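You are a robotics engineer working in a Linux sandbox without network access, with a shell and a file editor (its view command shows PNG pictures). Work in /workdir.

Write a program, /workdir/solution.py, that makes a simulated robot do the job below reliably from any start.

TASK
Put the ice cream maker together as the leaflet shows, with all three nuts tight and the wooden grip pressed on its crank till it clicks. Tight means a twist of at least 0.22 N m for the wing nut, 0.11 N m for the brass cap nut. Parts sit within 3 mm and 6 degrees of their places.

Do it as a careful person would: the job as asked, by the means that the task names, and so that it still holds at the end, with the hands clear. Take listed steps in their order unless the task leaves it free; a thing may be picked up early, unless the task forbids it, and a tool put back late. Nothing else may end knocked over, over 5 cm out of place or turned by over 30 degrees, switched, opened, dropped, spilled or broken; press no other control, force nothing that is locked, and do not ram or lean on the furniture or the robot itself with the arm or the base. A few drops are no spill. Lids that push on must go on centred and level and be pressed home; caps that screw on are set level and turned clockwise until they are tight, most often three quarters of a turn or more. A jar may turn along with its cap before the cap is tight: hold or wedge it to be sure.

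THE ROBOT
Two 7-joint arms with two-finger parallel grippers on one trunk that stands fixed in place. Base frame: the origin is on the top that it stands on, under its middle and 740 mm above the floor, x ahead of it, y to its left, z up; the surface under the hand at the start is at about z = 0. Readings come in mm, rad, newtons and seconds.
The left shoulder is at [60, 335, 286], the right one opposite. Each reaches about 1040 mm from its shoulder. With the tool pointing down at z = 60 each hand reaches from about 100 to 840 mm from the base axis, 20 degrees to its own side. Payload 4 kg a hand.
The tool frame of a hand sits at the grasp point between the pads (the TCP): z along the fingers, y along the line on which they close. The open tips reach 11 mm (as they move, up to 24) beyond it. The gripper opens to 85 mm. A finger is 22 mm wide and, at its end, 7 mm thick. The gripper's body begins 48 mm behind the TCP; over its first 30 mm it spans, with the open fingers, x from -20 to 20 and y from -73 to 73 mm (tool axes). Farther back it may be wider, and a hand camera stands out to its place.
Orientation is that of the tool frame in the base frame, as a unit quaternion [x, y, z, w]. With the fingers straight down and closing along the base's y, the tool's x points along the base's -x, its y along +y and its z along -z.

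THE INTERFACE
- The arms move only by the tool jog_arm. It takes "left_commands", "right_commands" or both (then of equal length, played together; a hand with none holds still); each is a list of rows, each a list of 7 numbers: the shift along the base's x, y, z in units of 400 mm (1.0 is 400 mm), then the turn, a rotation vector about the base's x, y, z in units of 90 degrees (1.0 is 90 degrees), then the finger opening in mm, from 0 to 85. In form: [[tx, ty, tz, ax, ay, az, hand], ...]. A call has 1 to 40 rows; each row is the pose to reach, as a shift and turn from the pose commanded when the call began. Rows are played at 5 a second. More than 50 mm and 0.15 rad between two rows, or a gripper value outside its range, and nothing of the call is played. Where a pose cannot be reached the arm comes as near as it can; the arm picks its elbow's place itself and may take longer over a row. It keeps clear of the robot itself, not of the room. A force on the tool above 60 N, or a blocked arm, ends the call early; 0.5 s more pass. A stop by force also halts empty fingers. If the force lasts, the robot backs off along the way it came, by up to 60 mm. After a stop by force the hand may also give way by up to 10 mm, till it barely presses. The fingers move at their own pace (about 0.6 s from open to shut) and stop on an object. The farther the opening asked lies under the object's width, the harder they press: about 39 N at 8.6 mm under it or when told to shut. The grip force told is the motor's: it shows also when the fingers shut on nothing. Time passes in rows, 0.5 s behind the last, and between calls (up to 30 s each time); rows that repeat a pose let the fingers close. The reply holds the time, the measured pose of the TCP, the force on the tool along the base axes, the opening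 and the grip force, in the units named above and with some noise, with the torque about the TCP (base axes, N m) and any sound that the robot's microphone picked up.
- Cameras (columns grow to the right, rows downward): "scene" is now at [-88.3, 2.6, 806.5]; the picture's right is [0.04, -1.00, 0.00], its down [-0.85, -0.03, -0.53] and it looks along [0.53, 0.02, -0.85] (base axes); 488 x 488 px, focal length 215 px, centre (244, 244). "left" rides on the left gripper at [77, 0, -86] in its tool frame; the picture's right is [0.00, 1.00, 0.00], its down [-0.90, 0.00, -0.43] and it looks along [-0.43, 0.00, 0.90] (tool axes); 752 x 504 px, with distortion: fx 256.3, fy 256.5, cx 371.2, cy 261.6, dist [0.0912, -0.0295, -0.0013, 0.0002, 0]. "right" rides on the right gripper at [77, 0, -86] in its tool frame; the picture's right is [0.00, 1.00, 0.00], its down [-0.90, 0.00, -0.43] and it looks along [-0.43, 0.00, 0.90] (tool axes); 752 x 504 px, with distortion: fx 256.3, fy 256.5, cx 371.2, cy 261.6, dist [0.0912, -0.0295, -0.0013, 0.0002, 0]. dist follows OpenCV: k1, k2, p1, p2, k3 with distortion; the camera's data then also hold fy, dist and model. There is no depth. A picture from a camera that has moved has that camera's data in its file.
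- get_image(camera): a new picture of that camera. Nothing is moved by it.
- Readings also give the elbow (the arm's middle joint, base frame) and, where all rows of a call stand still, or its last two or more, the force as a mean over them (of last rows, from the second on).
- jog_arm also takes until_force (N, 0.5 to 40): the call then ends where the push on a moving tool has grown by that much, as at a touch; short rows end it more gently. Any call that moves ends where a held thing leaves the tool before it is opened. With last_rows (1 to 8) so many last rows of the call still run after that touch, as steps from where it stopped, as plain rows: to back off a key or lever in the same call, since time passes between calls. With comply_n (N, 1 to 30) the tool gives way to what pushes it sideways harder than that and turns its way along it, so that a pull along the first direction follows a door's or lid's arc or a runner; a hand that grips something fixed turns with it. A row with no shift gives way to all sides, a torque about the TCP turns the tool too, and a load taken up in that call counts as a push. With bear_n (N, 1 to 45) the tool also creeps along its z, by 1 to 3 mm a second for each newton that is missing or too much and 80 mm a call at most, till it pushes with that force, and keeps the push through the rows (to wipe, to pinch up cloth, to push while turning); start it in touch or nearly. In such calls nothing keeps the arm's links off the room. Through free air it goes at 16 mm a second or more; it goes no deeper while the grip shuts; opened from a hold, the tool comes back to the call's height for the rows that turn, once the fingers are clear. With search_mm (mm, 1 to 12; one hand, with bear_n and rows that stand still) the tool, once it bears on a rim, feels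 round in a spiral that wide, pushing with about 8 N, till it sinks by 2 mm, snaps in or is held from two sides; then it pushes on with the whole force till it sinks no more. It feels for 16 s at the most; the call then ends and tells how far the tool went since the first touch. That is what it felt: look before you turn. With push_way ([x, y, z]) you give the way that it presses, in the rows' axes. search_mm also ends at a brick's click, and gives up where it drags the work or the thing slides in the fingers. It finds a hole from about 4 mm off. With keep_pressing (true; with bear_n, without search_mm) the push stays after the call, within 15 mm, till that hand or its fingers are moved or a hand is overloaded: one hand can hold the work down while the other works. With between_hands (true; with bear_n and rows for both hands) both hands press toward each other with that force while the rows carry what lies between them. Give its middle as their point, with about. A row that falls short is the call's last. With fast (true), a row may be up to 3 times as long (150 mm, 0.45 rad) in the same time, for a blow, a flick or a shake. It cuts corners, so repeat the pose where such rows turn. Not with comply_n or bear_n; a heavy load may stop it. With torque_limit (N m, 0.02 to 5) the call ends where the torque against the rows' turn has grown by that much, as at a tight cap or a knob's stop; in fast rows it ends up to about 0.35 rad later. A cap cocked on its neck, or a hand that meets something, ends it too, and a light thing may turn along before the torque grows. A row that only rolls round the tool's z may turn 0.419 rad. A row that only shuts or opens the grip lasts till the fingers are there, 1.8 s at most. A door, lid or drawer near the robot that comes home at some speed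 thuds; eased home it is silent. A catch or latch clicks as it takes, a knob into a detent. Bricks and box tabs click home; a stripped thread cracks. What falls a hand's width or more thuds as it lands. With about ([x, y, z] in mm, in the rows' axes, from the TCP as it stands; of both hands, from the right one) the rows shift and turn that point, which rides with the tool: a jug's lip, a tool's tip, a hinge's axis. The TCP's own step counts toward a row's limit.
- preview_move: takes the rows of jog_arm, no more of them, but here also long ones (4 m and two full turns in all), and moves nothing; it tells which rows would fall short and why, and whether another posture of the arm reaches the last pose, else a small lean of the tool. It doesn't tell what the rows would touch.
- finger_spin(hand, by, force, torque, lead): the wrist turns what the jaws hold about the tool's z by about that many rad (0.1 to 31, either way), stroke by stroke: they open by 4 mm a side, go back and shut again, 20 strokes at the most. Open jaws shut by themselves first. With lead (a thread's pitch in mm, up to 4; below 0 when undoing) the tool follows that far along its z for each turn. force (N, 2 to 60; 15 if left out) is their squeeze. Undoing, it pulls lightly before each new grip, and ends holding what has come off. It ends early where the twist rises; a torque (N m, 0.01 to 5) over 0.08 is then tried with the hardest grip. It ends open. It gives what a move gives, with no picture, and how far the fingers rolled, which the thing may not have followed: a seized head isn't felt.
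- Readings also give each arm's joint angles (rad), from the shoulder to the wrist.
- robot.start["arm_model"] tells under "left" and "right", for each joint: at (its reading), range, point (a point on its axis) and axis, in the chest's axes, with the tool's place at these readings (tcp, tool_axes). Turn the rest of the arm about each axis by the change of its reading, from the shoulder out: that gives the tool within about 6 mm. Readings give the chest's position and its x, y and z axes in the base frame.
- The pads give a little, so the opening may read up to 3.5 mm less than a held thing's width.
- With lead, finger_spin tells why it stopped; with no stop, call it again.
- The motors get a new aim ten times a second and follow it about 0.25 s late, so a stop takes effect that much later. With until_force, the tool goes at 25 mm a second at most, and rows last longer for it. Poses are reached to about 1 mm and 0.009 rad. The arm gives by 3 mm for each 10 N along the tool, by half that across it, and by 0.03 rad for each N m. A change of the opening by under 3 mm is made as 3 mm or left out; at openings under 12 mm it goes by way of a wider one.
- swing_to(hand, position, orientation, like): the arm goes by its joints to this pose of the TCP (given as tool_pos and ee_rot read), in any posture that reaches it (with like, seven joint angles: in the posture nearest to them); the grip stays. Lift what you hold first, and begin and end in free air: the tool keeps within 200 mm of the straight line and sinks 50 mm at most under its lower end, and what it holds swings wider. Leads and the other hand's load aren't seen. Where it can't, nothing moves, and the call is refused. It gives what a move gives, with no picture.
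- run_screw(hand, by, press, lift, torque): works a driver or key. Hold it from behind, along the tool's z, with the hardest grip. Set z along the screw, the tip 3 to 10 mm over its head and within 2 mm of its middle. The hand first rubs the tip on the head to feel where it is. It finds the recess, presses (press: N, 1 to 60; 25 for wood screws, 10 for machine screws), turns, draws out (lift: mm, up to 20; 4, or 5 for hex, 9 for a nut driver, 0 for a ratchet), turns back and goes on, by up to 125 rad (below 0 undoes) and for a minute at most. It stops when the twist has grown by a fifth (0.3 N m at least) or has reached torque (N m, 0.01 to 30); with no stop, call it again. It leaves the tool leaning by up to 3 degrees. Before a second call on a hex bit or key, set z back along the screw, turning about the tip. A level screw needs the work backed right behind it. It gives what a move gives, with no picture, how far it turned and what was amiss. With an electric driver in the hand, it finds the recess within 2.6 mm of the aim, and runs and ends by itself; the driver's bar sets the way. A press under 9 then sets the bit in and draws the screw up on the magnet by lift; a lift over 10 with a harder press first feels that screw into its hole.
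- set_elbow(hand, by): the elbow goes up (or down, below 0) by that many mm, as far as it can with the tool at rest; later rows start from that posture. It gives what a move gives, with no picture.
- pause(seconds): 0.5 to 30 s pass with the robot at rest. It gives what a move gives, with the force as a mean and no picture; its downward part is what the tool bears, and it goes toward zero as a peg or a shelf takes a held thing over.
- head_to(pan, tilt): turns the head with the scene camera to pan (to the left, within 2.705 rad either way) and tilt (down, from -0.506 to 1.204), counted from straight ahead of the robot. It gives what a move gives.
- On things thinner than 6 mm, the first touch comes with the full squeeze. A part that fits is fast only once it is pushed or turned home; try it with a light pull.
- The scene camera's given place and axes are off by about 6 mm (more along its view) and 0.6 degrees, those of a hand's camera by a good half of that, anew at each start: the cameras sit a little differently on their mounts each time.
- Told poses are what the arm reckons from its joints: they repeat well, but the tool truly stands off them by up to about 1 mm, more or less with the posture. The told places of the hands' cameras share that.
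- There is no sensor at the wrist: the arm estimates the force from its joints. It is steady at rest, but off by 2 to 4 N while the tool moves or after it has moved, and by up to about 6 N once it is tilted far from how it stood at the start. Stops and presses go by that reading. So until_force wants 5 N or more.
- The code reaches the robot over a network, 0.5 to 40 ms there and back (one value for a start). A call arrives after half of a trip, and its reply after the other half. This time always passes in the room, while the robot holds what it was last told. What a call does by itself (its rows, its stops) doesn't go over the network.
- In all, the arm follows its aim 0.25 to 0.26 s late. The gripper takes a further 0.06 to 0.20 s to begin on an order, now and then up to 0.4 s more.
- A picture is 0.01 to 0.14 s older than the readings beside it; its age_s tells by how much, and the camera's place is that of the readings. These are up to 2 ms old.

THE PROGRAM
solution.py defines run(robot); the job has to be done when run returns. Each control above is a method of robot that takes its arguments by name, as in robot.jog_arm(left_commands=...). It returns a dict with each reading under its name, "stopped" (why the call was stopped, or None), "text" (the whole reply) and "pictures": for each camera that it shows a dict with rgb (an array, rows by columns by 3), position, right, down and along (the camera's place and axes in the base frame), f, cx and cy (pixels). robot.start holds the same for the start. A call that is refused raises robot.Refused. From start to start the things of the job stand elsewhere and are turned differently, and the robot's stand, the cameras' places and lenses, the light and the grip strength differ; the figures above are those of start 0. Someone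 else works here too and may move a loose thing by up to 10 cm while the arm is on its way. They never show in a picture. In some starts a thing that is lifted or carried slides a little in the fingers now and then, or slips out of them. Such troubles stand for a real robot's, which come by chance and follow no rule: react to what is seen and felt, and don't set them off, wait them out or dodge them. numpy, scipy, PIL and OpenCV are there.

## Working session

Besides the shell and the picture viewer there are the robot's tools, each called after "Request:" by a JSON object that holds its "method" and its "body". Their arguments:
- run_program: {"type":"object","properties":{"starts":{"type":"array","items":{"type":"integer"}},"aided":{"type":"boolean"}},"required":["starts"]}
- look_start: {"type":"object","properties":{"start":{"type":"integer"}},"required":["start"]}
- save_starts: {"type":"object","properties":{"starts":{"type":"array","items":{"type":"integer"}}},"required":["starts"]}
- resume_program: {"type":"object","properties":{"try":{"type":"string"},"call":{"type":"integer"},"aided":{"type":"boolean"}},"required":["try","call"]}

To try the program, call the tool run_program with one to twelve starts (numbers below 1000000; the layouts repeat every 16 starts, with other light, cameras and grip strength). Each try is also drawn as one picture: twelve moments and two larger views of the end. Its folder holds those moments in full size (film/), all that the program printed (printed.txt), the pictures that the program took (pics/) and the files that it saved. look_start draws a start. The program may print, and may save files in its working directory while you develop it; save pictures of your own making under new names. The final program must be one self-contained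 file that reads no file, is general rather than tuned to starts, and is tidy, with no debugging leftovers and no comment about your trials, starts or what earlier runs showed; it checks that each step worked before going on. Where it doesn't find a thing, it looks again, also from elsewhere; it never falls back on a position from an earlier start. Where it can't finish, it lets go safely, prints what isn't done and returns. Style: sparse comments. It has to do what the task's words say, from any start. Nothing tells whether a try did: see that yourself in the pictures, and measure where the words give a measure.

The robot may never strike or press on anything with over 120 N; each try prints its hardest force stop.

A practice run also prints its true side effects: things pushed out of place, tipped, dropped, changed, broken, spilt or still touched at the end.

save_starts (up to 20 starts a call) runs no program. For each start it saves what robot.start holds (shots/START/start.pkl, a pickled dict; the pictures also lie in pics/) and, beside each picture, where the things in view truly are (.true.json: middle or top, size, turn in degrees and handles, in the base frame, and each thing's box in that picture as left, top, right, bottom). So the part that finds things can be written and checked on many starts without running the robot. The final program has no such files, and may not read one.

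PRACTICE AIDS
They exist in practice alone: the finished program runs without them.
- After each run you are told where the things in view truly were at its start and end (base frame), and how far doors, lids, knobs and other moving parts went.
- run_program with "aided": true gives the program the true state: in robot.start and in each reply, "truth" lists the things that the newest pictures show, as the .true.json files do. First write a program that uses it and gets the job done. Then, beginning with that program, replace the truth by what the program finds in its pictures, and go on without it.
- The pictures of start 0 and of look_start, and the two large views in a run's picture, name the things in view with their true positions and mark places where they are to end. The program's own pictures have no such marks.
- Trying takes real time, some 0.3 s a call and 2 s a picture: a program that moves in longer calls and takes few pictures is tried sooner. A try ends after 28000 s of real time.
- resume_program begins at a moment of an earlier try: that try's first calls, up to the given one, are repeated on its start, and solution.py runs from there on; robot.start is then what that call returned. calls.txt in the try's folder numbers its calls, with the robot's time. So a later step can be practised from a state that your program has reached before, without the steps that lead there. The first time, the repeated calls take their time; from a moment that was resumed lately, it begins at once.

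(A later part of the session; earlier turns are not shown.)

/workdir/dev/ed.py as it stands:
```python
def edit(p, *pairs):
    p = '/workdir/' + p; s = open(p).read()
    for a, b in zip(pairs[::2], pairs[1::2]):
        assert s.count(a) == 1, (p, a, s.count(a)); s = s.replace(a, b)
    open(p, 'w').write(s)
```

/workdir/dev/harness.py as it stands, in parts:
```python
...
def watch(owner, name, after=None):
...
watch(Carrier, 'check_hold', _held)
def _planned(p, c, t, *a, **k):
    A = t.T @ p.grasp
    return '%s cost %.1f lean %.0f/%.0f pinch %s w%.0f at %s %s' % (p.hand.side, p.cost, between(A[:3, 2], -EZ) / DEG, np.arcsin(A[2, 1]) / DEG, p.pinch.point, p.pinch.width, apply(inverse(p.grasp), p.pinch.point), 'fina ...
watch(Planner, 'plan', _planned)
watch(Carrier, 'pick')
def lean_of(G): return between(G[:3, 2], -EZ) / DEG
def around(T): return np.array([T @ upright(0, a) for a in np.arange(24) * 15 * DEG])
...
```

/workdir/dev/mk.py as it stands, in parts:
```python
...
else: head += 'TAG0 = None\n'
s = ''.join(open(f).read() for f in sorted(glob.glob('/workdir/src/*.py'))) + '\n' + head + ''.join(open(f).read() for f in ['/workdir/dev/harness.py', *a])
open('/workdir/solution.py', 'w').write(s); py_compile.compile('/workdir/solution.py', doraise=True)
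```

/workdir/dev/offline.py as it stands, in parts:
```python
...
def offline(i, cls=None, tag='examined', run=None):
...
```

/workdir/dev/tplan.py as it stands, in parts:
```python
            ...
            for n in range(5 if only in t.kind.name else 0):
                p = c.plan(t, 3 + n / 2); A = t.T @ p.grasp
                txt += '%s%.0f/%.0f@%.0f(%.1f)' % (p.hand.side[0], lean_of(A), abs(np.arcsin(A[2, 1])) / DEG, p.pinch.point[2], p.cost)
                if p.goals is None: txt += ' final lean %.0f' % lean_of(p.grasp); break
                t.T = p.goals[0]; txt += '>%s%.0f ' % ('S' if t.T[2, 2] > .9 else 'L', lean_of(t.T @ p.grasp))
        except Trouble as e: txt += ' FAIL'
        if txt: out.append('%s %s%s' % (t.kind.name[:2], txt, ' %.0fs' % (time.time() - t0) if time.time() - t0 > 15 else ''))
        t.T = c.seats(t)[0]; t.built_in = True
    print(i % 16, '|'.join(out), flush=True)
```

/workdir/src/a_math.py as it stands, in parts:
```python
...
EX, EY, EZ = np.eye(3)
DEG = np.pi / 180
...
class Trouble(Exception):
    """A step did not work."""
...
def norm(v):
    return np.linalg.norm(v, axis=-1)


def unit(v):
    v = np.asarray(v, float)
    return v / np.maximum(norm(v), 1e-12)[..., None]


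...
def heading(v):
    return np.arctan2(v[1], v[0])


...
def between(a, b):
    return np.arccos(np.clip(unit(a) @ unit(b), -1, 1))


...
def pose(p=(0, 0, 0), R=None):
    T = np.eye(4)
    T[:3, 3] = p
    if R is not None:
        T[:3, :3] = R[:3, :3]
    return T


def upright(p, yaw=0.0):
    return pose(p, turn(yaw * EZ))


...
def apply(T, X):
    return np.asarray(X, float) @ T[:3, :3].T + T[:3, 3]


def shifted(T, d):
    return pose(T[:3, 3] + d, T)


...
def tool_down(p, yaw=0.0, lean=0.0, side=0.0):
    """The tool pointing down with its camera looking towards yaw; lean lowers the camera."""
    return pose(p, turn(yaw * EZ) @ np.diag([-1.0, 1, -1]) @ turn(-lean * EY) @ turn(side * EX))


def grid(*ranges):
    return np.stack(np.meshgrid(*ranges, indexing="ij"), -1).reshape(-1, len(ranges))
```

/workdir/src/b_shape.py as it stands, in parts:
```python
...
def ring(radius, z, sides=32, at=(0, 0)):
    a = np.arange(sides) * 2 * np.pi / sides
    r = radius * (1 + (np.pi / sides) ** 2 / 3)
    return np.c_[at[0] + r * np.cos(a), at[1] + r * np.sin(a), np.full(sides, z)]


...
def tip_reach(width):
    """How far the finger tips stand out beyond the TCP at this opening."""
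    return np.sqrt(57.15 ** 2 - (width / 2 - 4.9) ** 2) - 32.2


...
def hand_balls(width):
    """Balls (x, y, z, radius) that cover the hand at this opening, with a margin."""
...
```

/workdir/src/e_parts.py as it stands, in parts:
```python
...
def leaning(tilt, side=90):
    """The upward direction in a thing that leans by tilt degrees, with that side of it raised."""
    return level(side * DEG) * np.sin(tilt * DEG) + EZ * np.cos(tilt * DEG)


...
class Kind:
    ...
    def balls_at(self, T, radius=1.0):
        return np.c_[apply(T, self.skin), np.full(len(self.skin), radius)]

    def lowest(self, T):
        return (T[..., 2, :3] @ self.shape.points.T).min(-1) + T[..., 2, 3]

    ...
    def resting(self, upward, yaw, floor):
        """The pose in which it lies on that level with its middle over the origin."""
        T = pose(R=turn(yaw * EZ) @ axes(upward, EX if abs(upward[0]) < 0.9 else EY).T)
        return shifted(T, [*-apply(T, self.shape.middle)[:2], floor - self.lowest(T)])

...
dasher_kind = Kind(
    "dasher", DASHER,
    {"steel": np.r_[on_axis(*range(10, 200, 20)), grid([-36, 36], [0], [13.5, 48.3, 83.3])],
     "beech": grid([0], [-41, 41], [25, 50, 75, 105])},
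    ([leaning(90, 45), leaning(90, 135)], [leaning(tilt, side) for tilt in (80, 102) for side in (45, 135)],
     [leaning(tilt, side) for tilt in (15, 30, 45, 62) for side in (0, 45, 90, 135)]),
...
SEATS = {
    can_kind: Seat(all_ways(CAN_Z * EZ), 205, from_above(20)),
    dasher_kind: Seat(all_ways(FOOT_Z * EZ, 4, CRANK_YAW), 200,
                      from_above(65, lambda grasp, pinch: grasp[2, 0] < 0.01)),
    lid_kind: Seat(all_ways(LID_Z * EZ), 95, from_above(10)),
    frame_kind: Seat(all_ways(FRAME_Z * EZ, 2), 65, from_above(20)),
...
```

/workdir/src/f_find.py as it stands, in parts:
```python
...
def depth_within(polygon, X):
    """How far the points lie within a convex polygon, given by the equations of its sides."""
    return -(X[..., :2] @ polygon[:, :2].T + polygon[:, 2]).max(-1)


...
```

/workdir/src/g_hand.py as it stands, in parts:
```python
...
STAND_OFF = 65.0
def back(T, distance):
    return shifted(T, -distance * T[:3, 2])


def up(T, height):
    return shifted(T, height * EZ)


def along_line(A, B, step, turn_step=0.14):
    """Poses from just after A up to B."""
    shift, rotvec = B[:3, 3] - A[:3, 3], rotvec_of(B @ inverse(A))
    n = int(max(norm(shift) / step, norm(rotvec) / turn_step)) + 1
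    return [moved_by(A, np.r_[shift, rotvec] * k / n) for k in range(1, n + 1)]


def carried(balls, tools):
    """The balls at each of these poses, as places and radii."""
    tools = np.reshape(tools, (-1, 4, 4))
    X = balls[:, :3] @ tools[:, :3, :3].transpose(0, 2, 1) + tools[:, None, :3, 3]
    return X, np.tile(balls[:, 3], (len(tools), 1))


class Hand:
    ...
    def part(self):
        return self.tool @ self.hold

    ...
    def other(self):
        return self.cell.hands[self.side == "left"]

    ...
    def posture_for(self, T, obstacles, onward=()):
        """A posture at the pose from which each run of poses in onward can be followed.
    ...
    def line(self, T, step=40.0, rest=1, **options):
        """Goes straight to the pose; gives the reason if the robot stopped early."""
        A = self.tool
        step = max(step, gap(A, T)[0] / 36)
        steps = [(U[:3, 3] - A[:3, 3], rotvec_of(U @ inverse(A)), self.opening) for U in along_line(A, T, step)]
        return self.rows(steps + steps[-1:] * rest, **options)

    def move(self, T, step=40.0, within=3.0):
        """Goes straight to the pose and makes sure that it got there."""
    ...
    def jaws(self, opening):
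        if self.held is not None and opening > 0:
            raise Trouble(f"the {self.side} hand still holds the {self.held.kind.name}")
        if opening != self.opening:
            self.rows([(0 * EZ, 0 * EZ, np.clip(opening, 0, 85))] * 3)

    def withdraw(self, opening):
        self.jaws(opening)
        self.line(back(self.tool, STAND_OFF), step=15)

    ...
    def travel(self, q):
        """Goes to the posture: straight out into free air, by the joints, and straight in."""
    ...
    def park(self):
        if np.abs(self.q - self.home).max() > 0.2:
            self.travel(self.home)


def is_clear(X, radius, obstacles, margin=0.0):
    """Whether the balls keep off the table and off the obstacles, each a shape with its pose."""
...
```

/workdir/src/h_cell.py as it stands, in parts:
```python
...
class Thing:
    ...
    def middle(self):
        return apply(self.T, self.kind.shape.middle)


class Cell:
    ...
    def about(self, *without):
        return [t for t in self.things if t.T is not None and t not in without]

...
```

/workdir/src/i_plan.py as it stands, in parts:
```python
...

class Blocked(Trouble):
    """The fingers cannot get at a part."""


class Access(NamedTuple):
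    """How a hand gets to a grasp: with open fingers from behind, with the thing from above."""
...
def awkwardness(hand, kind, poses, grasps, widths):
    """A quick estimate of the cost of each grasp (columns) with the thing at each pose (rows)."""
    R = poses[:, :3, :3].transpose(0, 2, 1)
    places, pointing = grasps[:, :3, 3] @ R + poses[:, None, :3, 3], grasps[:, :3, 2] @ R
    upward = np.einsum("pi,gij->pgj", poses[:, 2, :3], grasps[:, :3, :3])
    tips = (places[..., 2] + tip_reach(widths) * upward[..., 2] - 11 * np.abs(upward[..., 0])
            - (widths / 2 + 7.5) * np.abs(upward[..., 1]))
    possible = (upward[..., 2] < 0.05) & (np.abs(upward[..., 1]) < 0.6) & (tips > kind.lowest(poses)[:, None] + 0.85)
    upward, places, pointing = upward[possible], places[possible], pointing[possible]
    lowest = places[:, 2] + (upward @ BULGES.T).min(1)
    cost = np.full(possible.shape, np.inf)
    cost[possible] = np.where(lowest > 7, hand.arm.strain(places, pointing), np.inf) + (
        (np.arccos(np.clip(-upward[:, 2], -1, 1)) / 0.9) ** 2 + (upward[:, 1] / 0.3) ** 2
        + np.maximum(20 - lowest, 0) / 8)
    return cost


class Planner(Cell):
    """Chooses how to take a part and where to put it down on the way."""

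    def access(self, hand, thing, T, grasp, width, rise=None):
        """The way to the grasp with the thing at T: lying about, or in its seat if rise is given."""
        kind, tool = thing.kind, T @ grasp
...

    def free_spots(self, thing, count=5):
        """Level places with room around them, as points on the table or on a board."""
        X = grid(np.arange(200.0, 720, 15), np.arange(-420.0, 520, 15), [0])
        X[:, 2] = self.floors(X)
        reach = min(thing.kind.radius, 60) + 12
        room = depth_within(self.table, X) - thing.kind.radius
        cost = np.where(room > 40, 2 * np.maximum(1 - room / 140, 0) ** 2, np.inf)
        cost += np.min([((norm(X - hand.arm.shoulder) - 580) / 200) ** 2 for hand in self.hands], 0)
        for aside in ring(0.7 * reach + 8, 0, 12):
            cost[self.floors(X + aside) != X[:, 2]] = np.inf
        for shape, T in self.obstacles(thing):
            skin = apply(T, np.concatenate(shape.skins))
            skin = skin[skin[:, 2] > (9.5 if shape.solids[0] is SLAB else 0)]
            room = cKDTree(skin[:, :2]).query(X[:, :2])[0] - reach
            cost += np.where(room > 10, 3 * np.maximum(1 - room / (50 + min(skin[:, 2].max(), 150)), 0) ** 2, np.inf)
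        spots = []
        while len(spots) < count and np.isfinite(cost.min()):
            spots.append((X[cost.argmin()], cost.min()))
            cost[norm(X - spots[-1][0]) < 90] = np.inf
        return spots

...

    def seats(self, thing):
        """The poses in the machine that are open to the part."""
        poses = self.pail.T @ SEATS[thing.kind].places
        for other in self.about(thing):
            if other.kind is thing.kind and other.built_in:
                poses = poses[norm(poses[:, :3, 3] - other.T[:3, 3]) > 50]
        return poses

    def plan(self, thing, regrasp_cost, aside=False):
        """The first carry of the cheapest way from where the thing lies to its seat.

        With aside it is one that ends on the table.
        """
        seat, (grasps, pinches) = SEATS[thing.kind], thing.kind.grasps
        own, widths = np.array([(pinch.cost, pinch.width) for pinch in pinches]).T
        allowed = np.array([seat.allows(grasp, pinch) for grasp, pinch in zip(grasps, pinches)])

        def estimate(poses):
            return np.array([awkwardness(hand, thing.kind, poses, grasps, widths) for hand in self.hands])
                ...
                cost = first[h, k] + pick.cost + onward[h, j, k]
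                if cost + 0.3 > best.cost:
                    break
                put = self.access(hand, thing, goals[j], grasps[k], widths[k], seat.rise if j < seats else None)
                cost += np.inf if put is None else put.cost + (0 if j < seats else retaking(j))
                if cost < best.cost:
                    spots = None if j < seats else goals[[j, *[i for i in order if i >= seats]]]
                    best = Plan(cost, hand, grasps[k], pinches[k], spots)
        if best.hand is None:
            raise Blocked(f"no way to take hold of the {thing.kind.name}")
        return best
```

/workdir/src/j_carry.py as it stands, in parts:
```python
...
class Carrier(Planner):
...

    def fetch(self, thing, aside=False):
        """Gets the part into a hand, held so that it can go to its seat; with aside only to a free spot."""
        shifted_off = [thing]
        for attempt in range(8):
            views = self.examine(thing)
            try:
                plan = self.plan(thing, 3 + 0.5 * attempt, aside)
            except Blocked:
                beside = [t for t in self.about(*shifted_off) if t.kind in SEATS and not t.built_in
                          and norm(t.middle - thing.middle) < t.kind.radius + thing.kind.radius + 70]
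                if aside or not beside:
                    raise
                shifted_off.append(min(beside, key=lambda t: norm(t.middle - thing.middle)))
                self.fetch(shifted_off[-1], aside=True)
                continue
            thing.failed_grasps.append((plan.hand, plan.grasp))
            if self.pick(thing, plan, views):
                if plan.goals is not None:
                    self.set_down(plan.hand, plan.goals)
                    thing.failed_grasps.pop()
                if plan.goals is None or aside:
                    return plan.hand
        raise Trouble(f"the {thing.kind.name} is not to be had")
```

View /tmp/m.png

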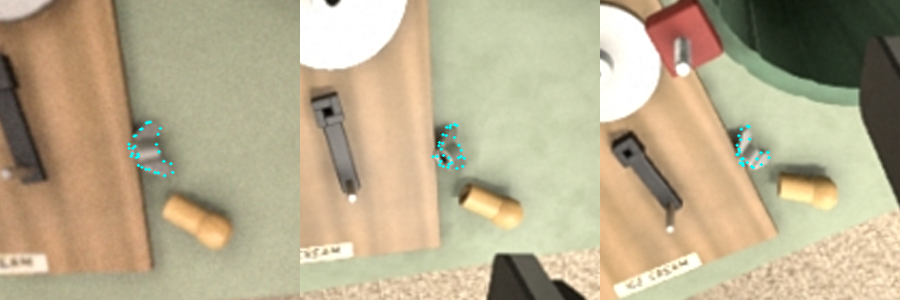

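```bash
cd /workdir && cat > /tmp/e1.py <<'EOF'
exec(open('dev/ed.py').read())
edit('src/i_plan.py', '''    def free_spots(self, thing, count=5):
        """Level places with room around them, as points on the table or on a board."""
        X = grid(np.arange(200.0, 720, 15), np.arange(-420.0, 520, 15), [0])
        X[:, 2] = self.floors(X)
        reach = min(thing.kind.radius, 60) + 12
''', '''    def spot_costs(self, thing, X):
        """How far these places fall short of being level, roomy and within easy reach."""
        floors, reach = self.floors(X), min(thing.kind.radius, 60) + 12
''', '''            cost[self.floors(X + aside) != X[:, 2]] = np.inf
''', '''            cost[self.floors(X + aside) != floors] = np.inf
''', '''        spots = []
        while len(spots) < count''', '''        return cost

    def free_spots(self, thing, count=5):
        """Good places for the thing, as points on the table or on a board, with their costs."""
        X = grid(np.arange(200.0, 720, 15), np.arange(-420.0, 520, 15), [0])
        X[:, 2] = self.floors(X)
        cost, spots = self.spot_costs(thing, X), []
        while len(spots) < count''', '''    def seats(self, thing):''', '''    def push_plan(self, thing):
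        """How shut fingers can push the thing into the open: hand, posture to come from, start and shift."""
        kind, obstacles, fingers = thing.kind, self.obstacles(thing), hand_balls(0)
        shifts = np.concatenate([ring(length, 0, 16) for length in (40, 70, 110)])
        costs = self.spot_costs(thing, thing.middle + shifts) + norm(shifts) / 50
        for shift in shifts[np.argsort(costs)[:np.isfinite(costs).sum()]]:
            if not is_clear(*carried(kind.balls_at(up(thing.T, 1), -1), along_line(np.eye(4), pose(shift), 8)), obstacles):
                continue
            for lean, yaw, height in itertools.product((0, 20, -20, 40, -40), (2, 6, 0, 4, 1, 3, 5, 7), (2, 10.5)):
                T = tool_down(thing.middle, heading(shift) + yaw * np.pi / 4, lean * DEG)
                T = shifted(T, -tip_reach(0) * T[:3, 2] * [1, 1, 0])
                T = up(T, max(kind.lowest(thing.T), 0) + height - np.min(apply(T, fingers[:, :3])[:, 2] - fingers[:, 3]))
                starts = (shifted(T, -unit(shift) * far) for far in np.arange(0, kind.radius + 30, 4))
                start = next((U for U in starts if is_clear(*carried(fingers, U), [(kind.bulk, thing.T)], 4)), T)
                end, behind = shifted(start, shift + 5 * unit(shift)), back(start, STAND_OFF)
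                way = [*along_line(start, behind, 15), *along_line(start, end, 10)]
                if start is T or not is_clear(*carried(fingers + [0, 0, 0, 1], [start, *way]), obstacles):
                    continue
                for hand in sorted(self.hands, key=lambda hand: norm(thing.middle - hand.arm.shoulder)):
                    found = hand.posture_for(start, obstacles, ([behind], [end, back(end, STAND_OFF)]))
                    if found:
                        return hand, found[1], start, end
        return None

    def seats(self, thing):''', 'posture to come from, start and shift', 'posture to come from, start and end')
edit('src/j_carry.py', '''    def fetch(self, thing, aside=False):''', '''    def make_room(self, thing, moved):
        """Pushes the thing into the open, or else carries off a neighbour that has not been moved yet."""
        push = self.push_plan(thing)
        if push:
            hand, posture, start, end = push
            hand.other.park()
            hand.jaws(0)
            hand.travel(posture)
            hand.move(back(start, 25), within=1.5)
            if not hand.line(start, step=3, until_force=8):
                hand.line(end, step=4, until_force=10)
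                thing.T = shifted(thing.T, (hand.tool - start)[:3, 3] * [0.85, 0.85, 0])
            hand.line(shifted(hand.tool, 5 * unit((start - end)[:3, 3])), step=5)
            hand.withdraw(0)
            return
        beside = [t for t in self.about(thing, *moved) if t.kind in SEATS and not t.built_in
                  and norm(t.middle - thing.middle) < t.kind.radius + thing.kind.radius + 70]
        if not beside:
            raise Trouble(f"no way to take hold of the {thing.kind.name}")
        moved.append(min(beside, key=lambda t: norm(t.middle - thing.middle)))
        self.fetch(moved[-1], [thing, *moved])

    def fetch(self, thing, moved=None):''', '''        """Gets the part into a hand, held so that it can go to its seat; with aside only to a free spot."""
        shifted_off = [thing]
''', '''        """Gets the part into a hand, held so that it can go to its seat.

        When room is being made, moved lists the parts concerned, and this one only goes to a free spot.
        """
        aside, moved = moved is not None, moved or []
''', '''            try:
                plan = self.plan(thing, 3 + 0.5 * attempt, aside)
            except Blocked:
                beside = [t for t in self.about(*shifted_off) if t.kind in SEATS and not t.built_in
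                          and norm(t.middle - thing.middle) < t.kind.radius + thing.kind.radius + 70]
                if aside or not beside:
                    raise
                shifted_off.append(min(beside, key=lambda t: norm(t.middle - thing.middle)))
                self.fetch(shifted_off[-1], aside=True)
                continue
''', '''            plan = self.plan(thing, 3 + 0.5 * attempt, aside)
            if plan is None:
                self.make_room(thing, moved)
                continue
''')
edit('src/i_plan.py', '''class Blocked(Trouble):
    """The fingers cannot get at a part."""


''', '', '''        if best.hand is None:
            raise Blocked(f"no way to take hold of the {thing.kind.name}")
        return best''', '''        return best if best.hand else None''', '''        """The first carry of the cheapest way from where the thing lies to its seat.
''', '''        """The first carry of the cheapest way from where the thing lies to its seat, or None.
''')
edit('dev/harness.py', '''def _planned(p, c, t, *a, **k):
''', '''def _planned(p, c, t, *a, **k):
    if p is None: return 'BLOCKED'
''', "watch(Carrier, 'pick')", "watch(Carrier, 'pick')\nwatch(Planner, 'push_plan', lambda r, c, t: r and '%s from %s by %s lean %.0f' % (r[0].side, r[2][:3, 3], (r[3] - r[2])[:3, 3], lean_of(r[2])))")
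edit('dev/tplan.py', '''                p = c.plan(t, 3 + n / 2); A = t.T @ p.grasp
''', '''                p = c.plan(t, 3 + n / 2)
                if p is None:
                    r = c.push_plan(t)
                    if r is None: raise Trouble('')
                    txt += 'PUSH%s l%.0f z%.0f ' % ((r[3] - r[2])[:2, 3].round(), lean_of(r[2]), r[2][2, 3]); t.T = shifted(t.T, (r[3] - r[2])[:3, 3] * 0.9); continue
                A = t.T @ p.grasp
''')
EOF
python3 /tmp/e1.py; cat > dev/tdrop.py <<'EOF'
exec(open('/workdir/dev/offline.py').read())
def lean_of(G): return between(G[:3, 2], -EZ) / DEG
for i in map(int, sys.argv[1:]):
    c = offline(i, Job); out = []; rng=np.random.default_rng(i+int(os.environ.get('SEED',0)))
    for t, T in zip(c.things, pickle.load(open('/workdir/dev/settled%d.pkl' % (i > 23), 'rb'))[i]): t.T = T
    if c.pail.T[1, 1] < 0: c.pail.T = c.pail.T @ upright(0, np.pi)
    for t in (c.can, c.dasher, c.lid, c.frame, *c.wing_nuts, c.crank, c.cap, c.grip):
        k=t.kind; rests={'can':[leaning(90)],'dasher':dasher_kind.rests[0],'lid':[EZ],'frame':[EZ,leaning(90),leaning(174,0)],'crank':sum(k.rests,[]),'cap nut':k.rests[0][1:]}.get(k.name,k.rests[0])
        home=t.middle; r=rng.integers(len(rests))
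        for _ in range(300):
            p=np.r_[home[:2]+rng.normal(0,50,2),0]; T=shifted(k.resting(rests[r],rng.uniform(0,7),0),p); T=up(T,c.floors(apply(T,k.skin)).max())
            if is_clear(*carried(k.balls_at(np.eye(4),-0.5),T),c.obstacles(t)) and depth_within(c.table,p)>k.radius and len(set(c.floors(apply(T,k.skin))))==1: break
        t.T=T; t0 = time.time(); txt = ''
        try:
            for n in range(8):
                p = c.plan(t, 3 + n / 2)
                if p is None:
                    q = c.push_plan(t)
                    if q is None: raise Trouble('')
                    txt += 'P'; t.T = shifted(t.T, (q[3] - q[2])[:3, 3] * 0.9); t.T=up(t.T,c.floors(t.middle[None])[0]-k.lowest(t.T)); continue
                if p.goals is None: txt += 'F'; break
                t.T = p.goals[0]; txt += 'S' if t.T[2, 2] > .9 else 'L'
            else: txt+=' FAIL'
        except Trouble as e: txt += ' FAIL'
        out.append('%s%.0f %s%s' % (k.name[:3], between(rests[r],EZ)/DEG, txt, ' %.0fs' % (time.time() - t0) if time.time() - t0 > 20 else ''))
        t.T = c.seats(t)[0]; t.built_in = True
    print(i % 16, '|'.join(out), flush=True)
EOF
ONLY=wing python3 dev/tplan.py 29; time sh dev/both.sh dev/tdrop.py
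```

```text
13 wi r45/0@17(5.4)>S45 r0/0@9(0.1) final lean 0|wi PUSH[-42.  17.] l0 z36 r0/0@17(10.2)>L37 r45/0@17(6.4)>S45 r0/0@9(0.1) final lean 0
0 can90 F|das90 F|lid0 F|fra174  FAIL|win90 LSF|win0 SF|cra0 F|cap90 PPPPPPPP FAIL|gri85 SF
1 can90 F|das90 LF|lid0 F|fra90  FAIL|win0 F|win127 PPLSF|cra160 PPPPPPPP FAIL|cap90 PPPPPPPP FAIL|gri85 SF
2 can90 PPF|das90 LLF|lid0 F|fra174  FAIL|win0 F|win0 SF|cra160 PPPPPPPP FAIL|cap180 PPPPPPPP FAIL|gri85 SF
3 can90 P FAIL|das90  FAIL|lid0 F|fra90  FAIL|win127 LSF|win127 LSF|cra160 PPPPPPPP FAIL|cap90 PPPPPPPP FAIL|gri99 LSF
4 can90 F|das90 F|lid0 F|fra0 F|win0 SF|win0 F|cra160 PPPPPPPP FAIL|cap90 PPPPPPPP FAIL|gri0 F
5 can90 PPPPPPPP FAIL|das90 F|lid0 F|fra90  FAIL|win0 F|win127 LSF|cra90 PPPPPPPP FAIL|cap90 PPPPPPPP FAIL|gri72 SF
6 can90 PPPPPPPP FAIL|das90 F|lid0 SF|fra174  FAIL|win90 LSF|win0 SF|cra90 PPPPPPPP FAIL|cap180 PPPPPPPP FAIL|gri85 SF
7 can90 PPPPPPPP FAIL|das90 F|lid0 F|fra90  FAIL|win90 LSF|win127 LSF|cra90 PPPPPPPP FAIL|cap180 PPPPPPPP FAIL|gri85 SF
8 can90 F|das90 LF|lid0 F|fra0 F|win0 SF|win90 SF|cra90 PPPPPPPP FAIL|cap90 PPPPPPPP FAIL|gri0 F
9 can90 PPPPPPPP FAIL|das90 LF|lid0 F|fra174  FAIL|win90 LSF|win127 LSF|cra90 PPPPPPPP FAIL|cap180 PPPPPPPP FAIL|gri0 F
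10 can90 PPF|das90 F|lid0 F|fra174  FAIL|win90 SF|win127 PLSF|cra0 F|cap90 PPPPPPPP FAIL|gri99 SF
11 can90  FAIL|das90 F|lid0 F|fra174  FAIL|win0 F|win127 LSF|cra90 PPPPPPPP FAIL|cap90  FAIL|gri85 SF
12 can90 PPPPPPPP FAIL|das90 F|lid0 F|fra174  FAIL|win0 F|win0 SF|cra0 SF|cap90 PPPPPPPP FAIL|gri85 SF
13 can90 PF|das90 F|lid0 F|fra0 F|win90 SF|win90 SF|cra0 F|cap180 PPPPPPPP FAIL|gri85 SF
14 can90 F|das90 F|lid0 F|fra174  FAIL|win0 SF|win127 PPPPPPPP FAIL|cra160 PPPPPPPP FAIL|cap180 PPPPPPPP FAIL|gri99 SF
15 can90 PPPPF|das90 LF|lid0 F|fra0 F|win90 LSF|win127 PLSF|cra90 PPPPPPPP FAIL|cap90 PPPPPPPP FAIL|gri72 SF
real	2m7.765s
user	4m8.662s
sys	0m3.960s
```

```bash
cd /workdir && wc -l src/*.py && cat dev/build.sh && cat dev/mk.py
```

```text
   108 src/a_math.py
   138 src/b_shape.py
   320 src/c_view.py
   116 src/d_arm.py
   250 src/e_parts.py
   153 src/f_find.py
   299 src/g_hand.py
   241 src/h_cell.py
   209 src/i_plan.py
   179 src/j_carry.py
   221 src/k_fit.py
   214 src/l_job.py
  2448 total
#!/bin/sh
cd /workdir; cat src/*.py "$@" > solution.py; python3 -m py_compile solution.py
"""mk.py [-r run tag] files... : builds a dev solution.py (src + harness + files)"""
import sys, glob, base64, pickle, py_compile
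a = sys.argv[1:]; head = 'STATE, CALL0 = None, 0\n'
if a and a[0] == '-r':
    b = open(f'/workdir/runs/{a[1]}/state_{a[2]}.pkl', 'rb').read(); n = pickle.loads(b)['call']
    head = f'STATE, CALL0 = {base64.b64encode(b)!r}, {n}\nTAG0 = {a[2]!r}\n'; print('resume', a[1], 'call', n); a = a[3:]
else: head += 'TAG0 = None\n'
s = ''.join(open(f).read() for f in sorted(glob.glob('/workdir/src/*.py'))) + '\n' + head + ''.join(open(f).read() for f in ['/workdir/dev/harness.py', *a])
open('/workdir/solution.py', 'w').write(s); py_compile.compile('/workdir/solution.py', doraise=True)
```

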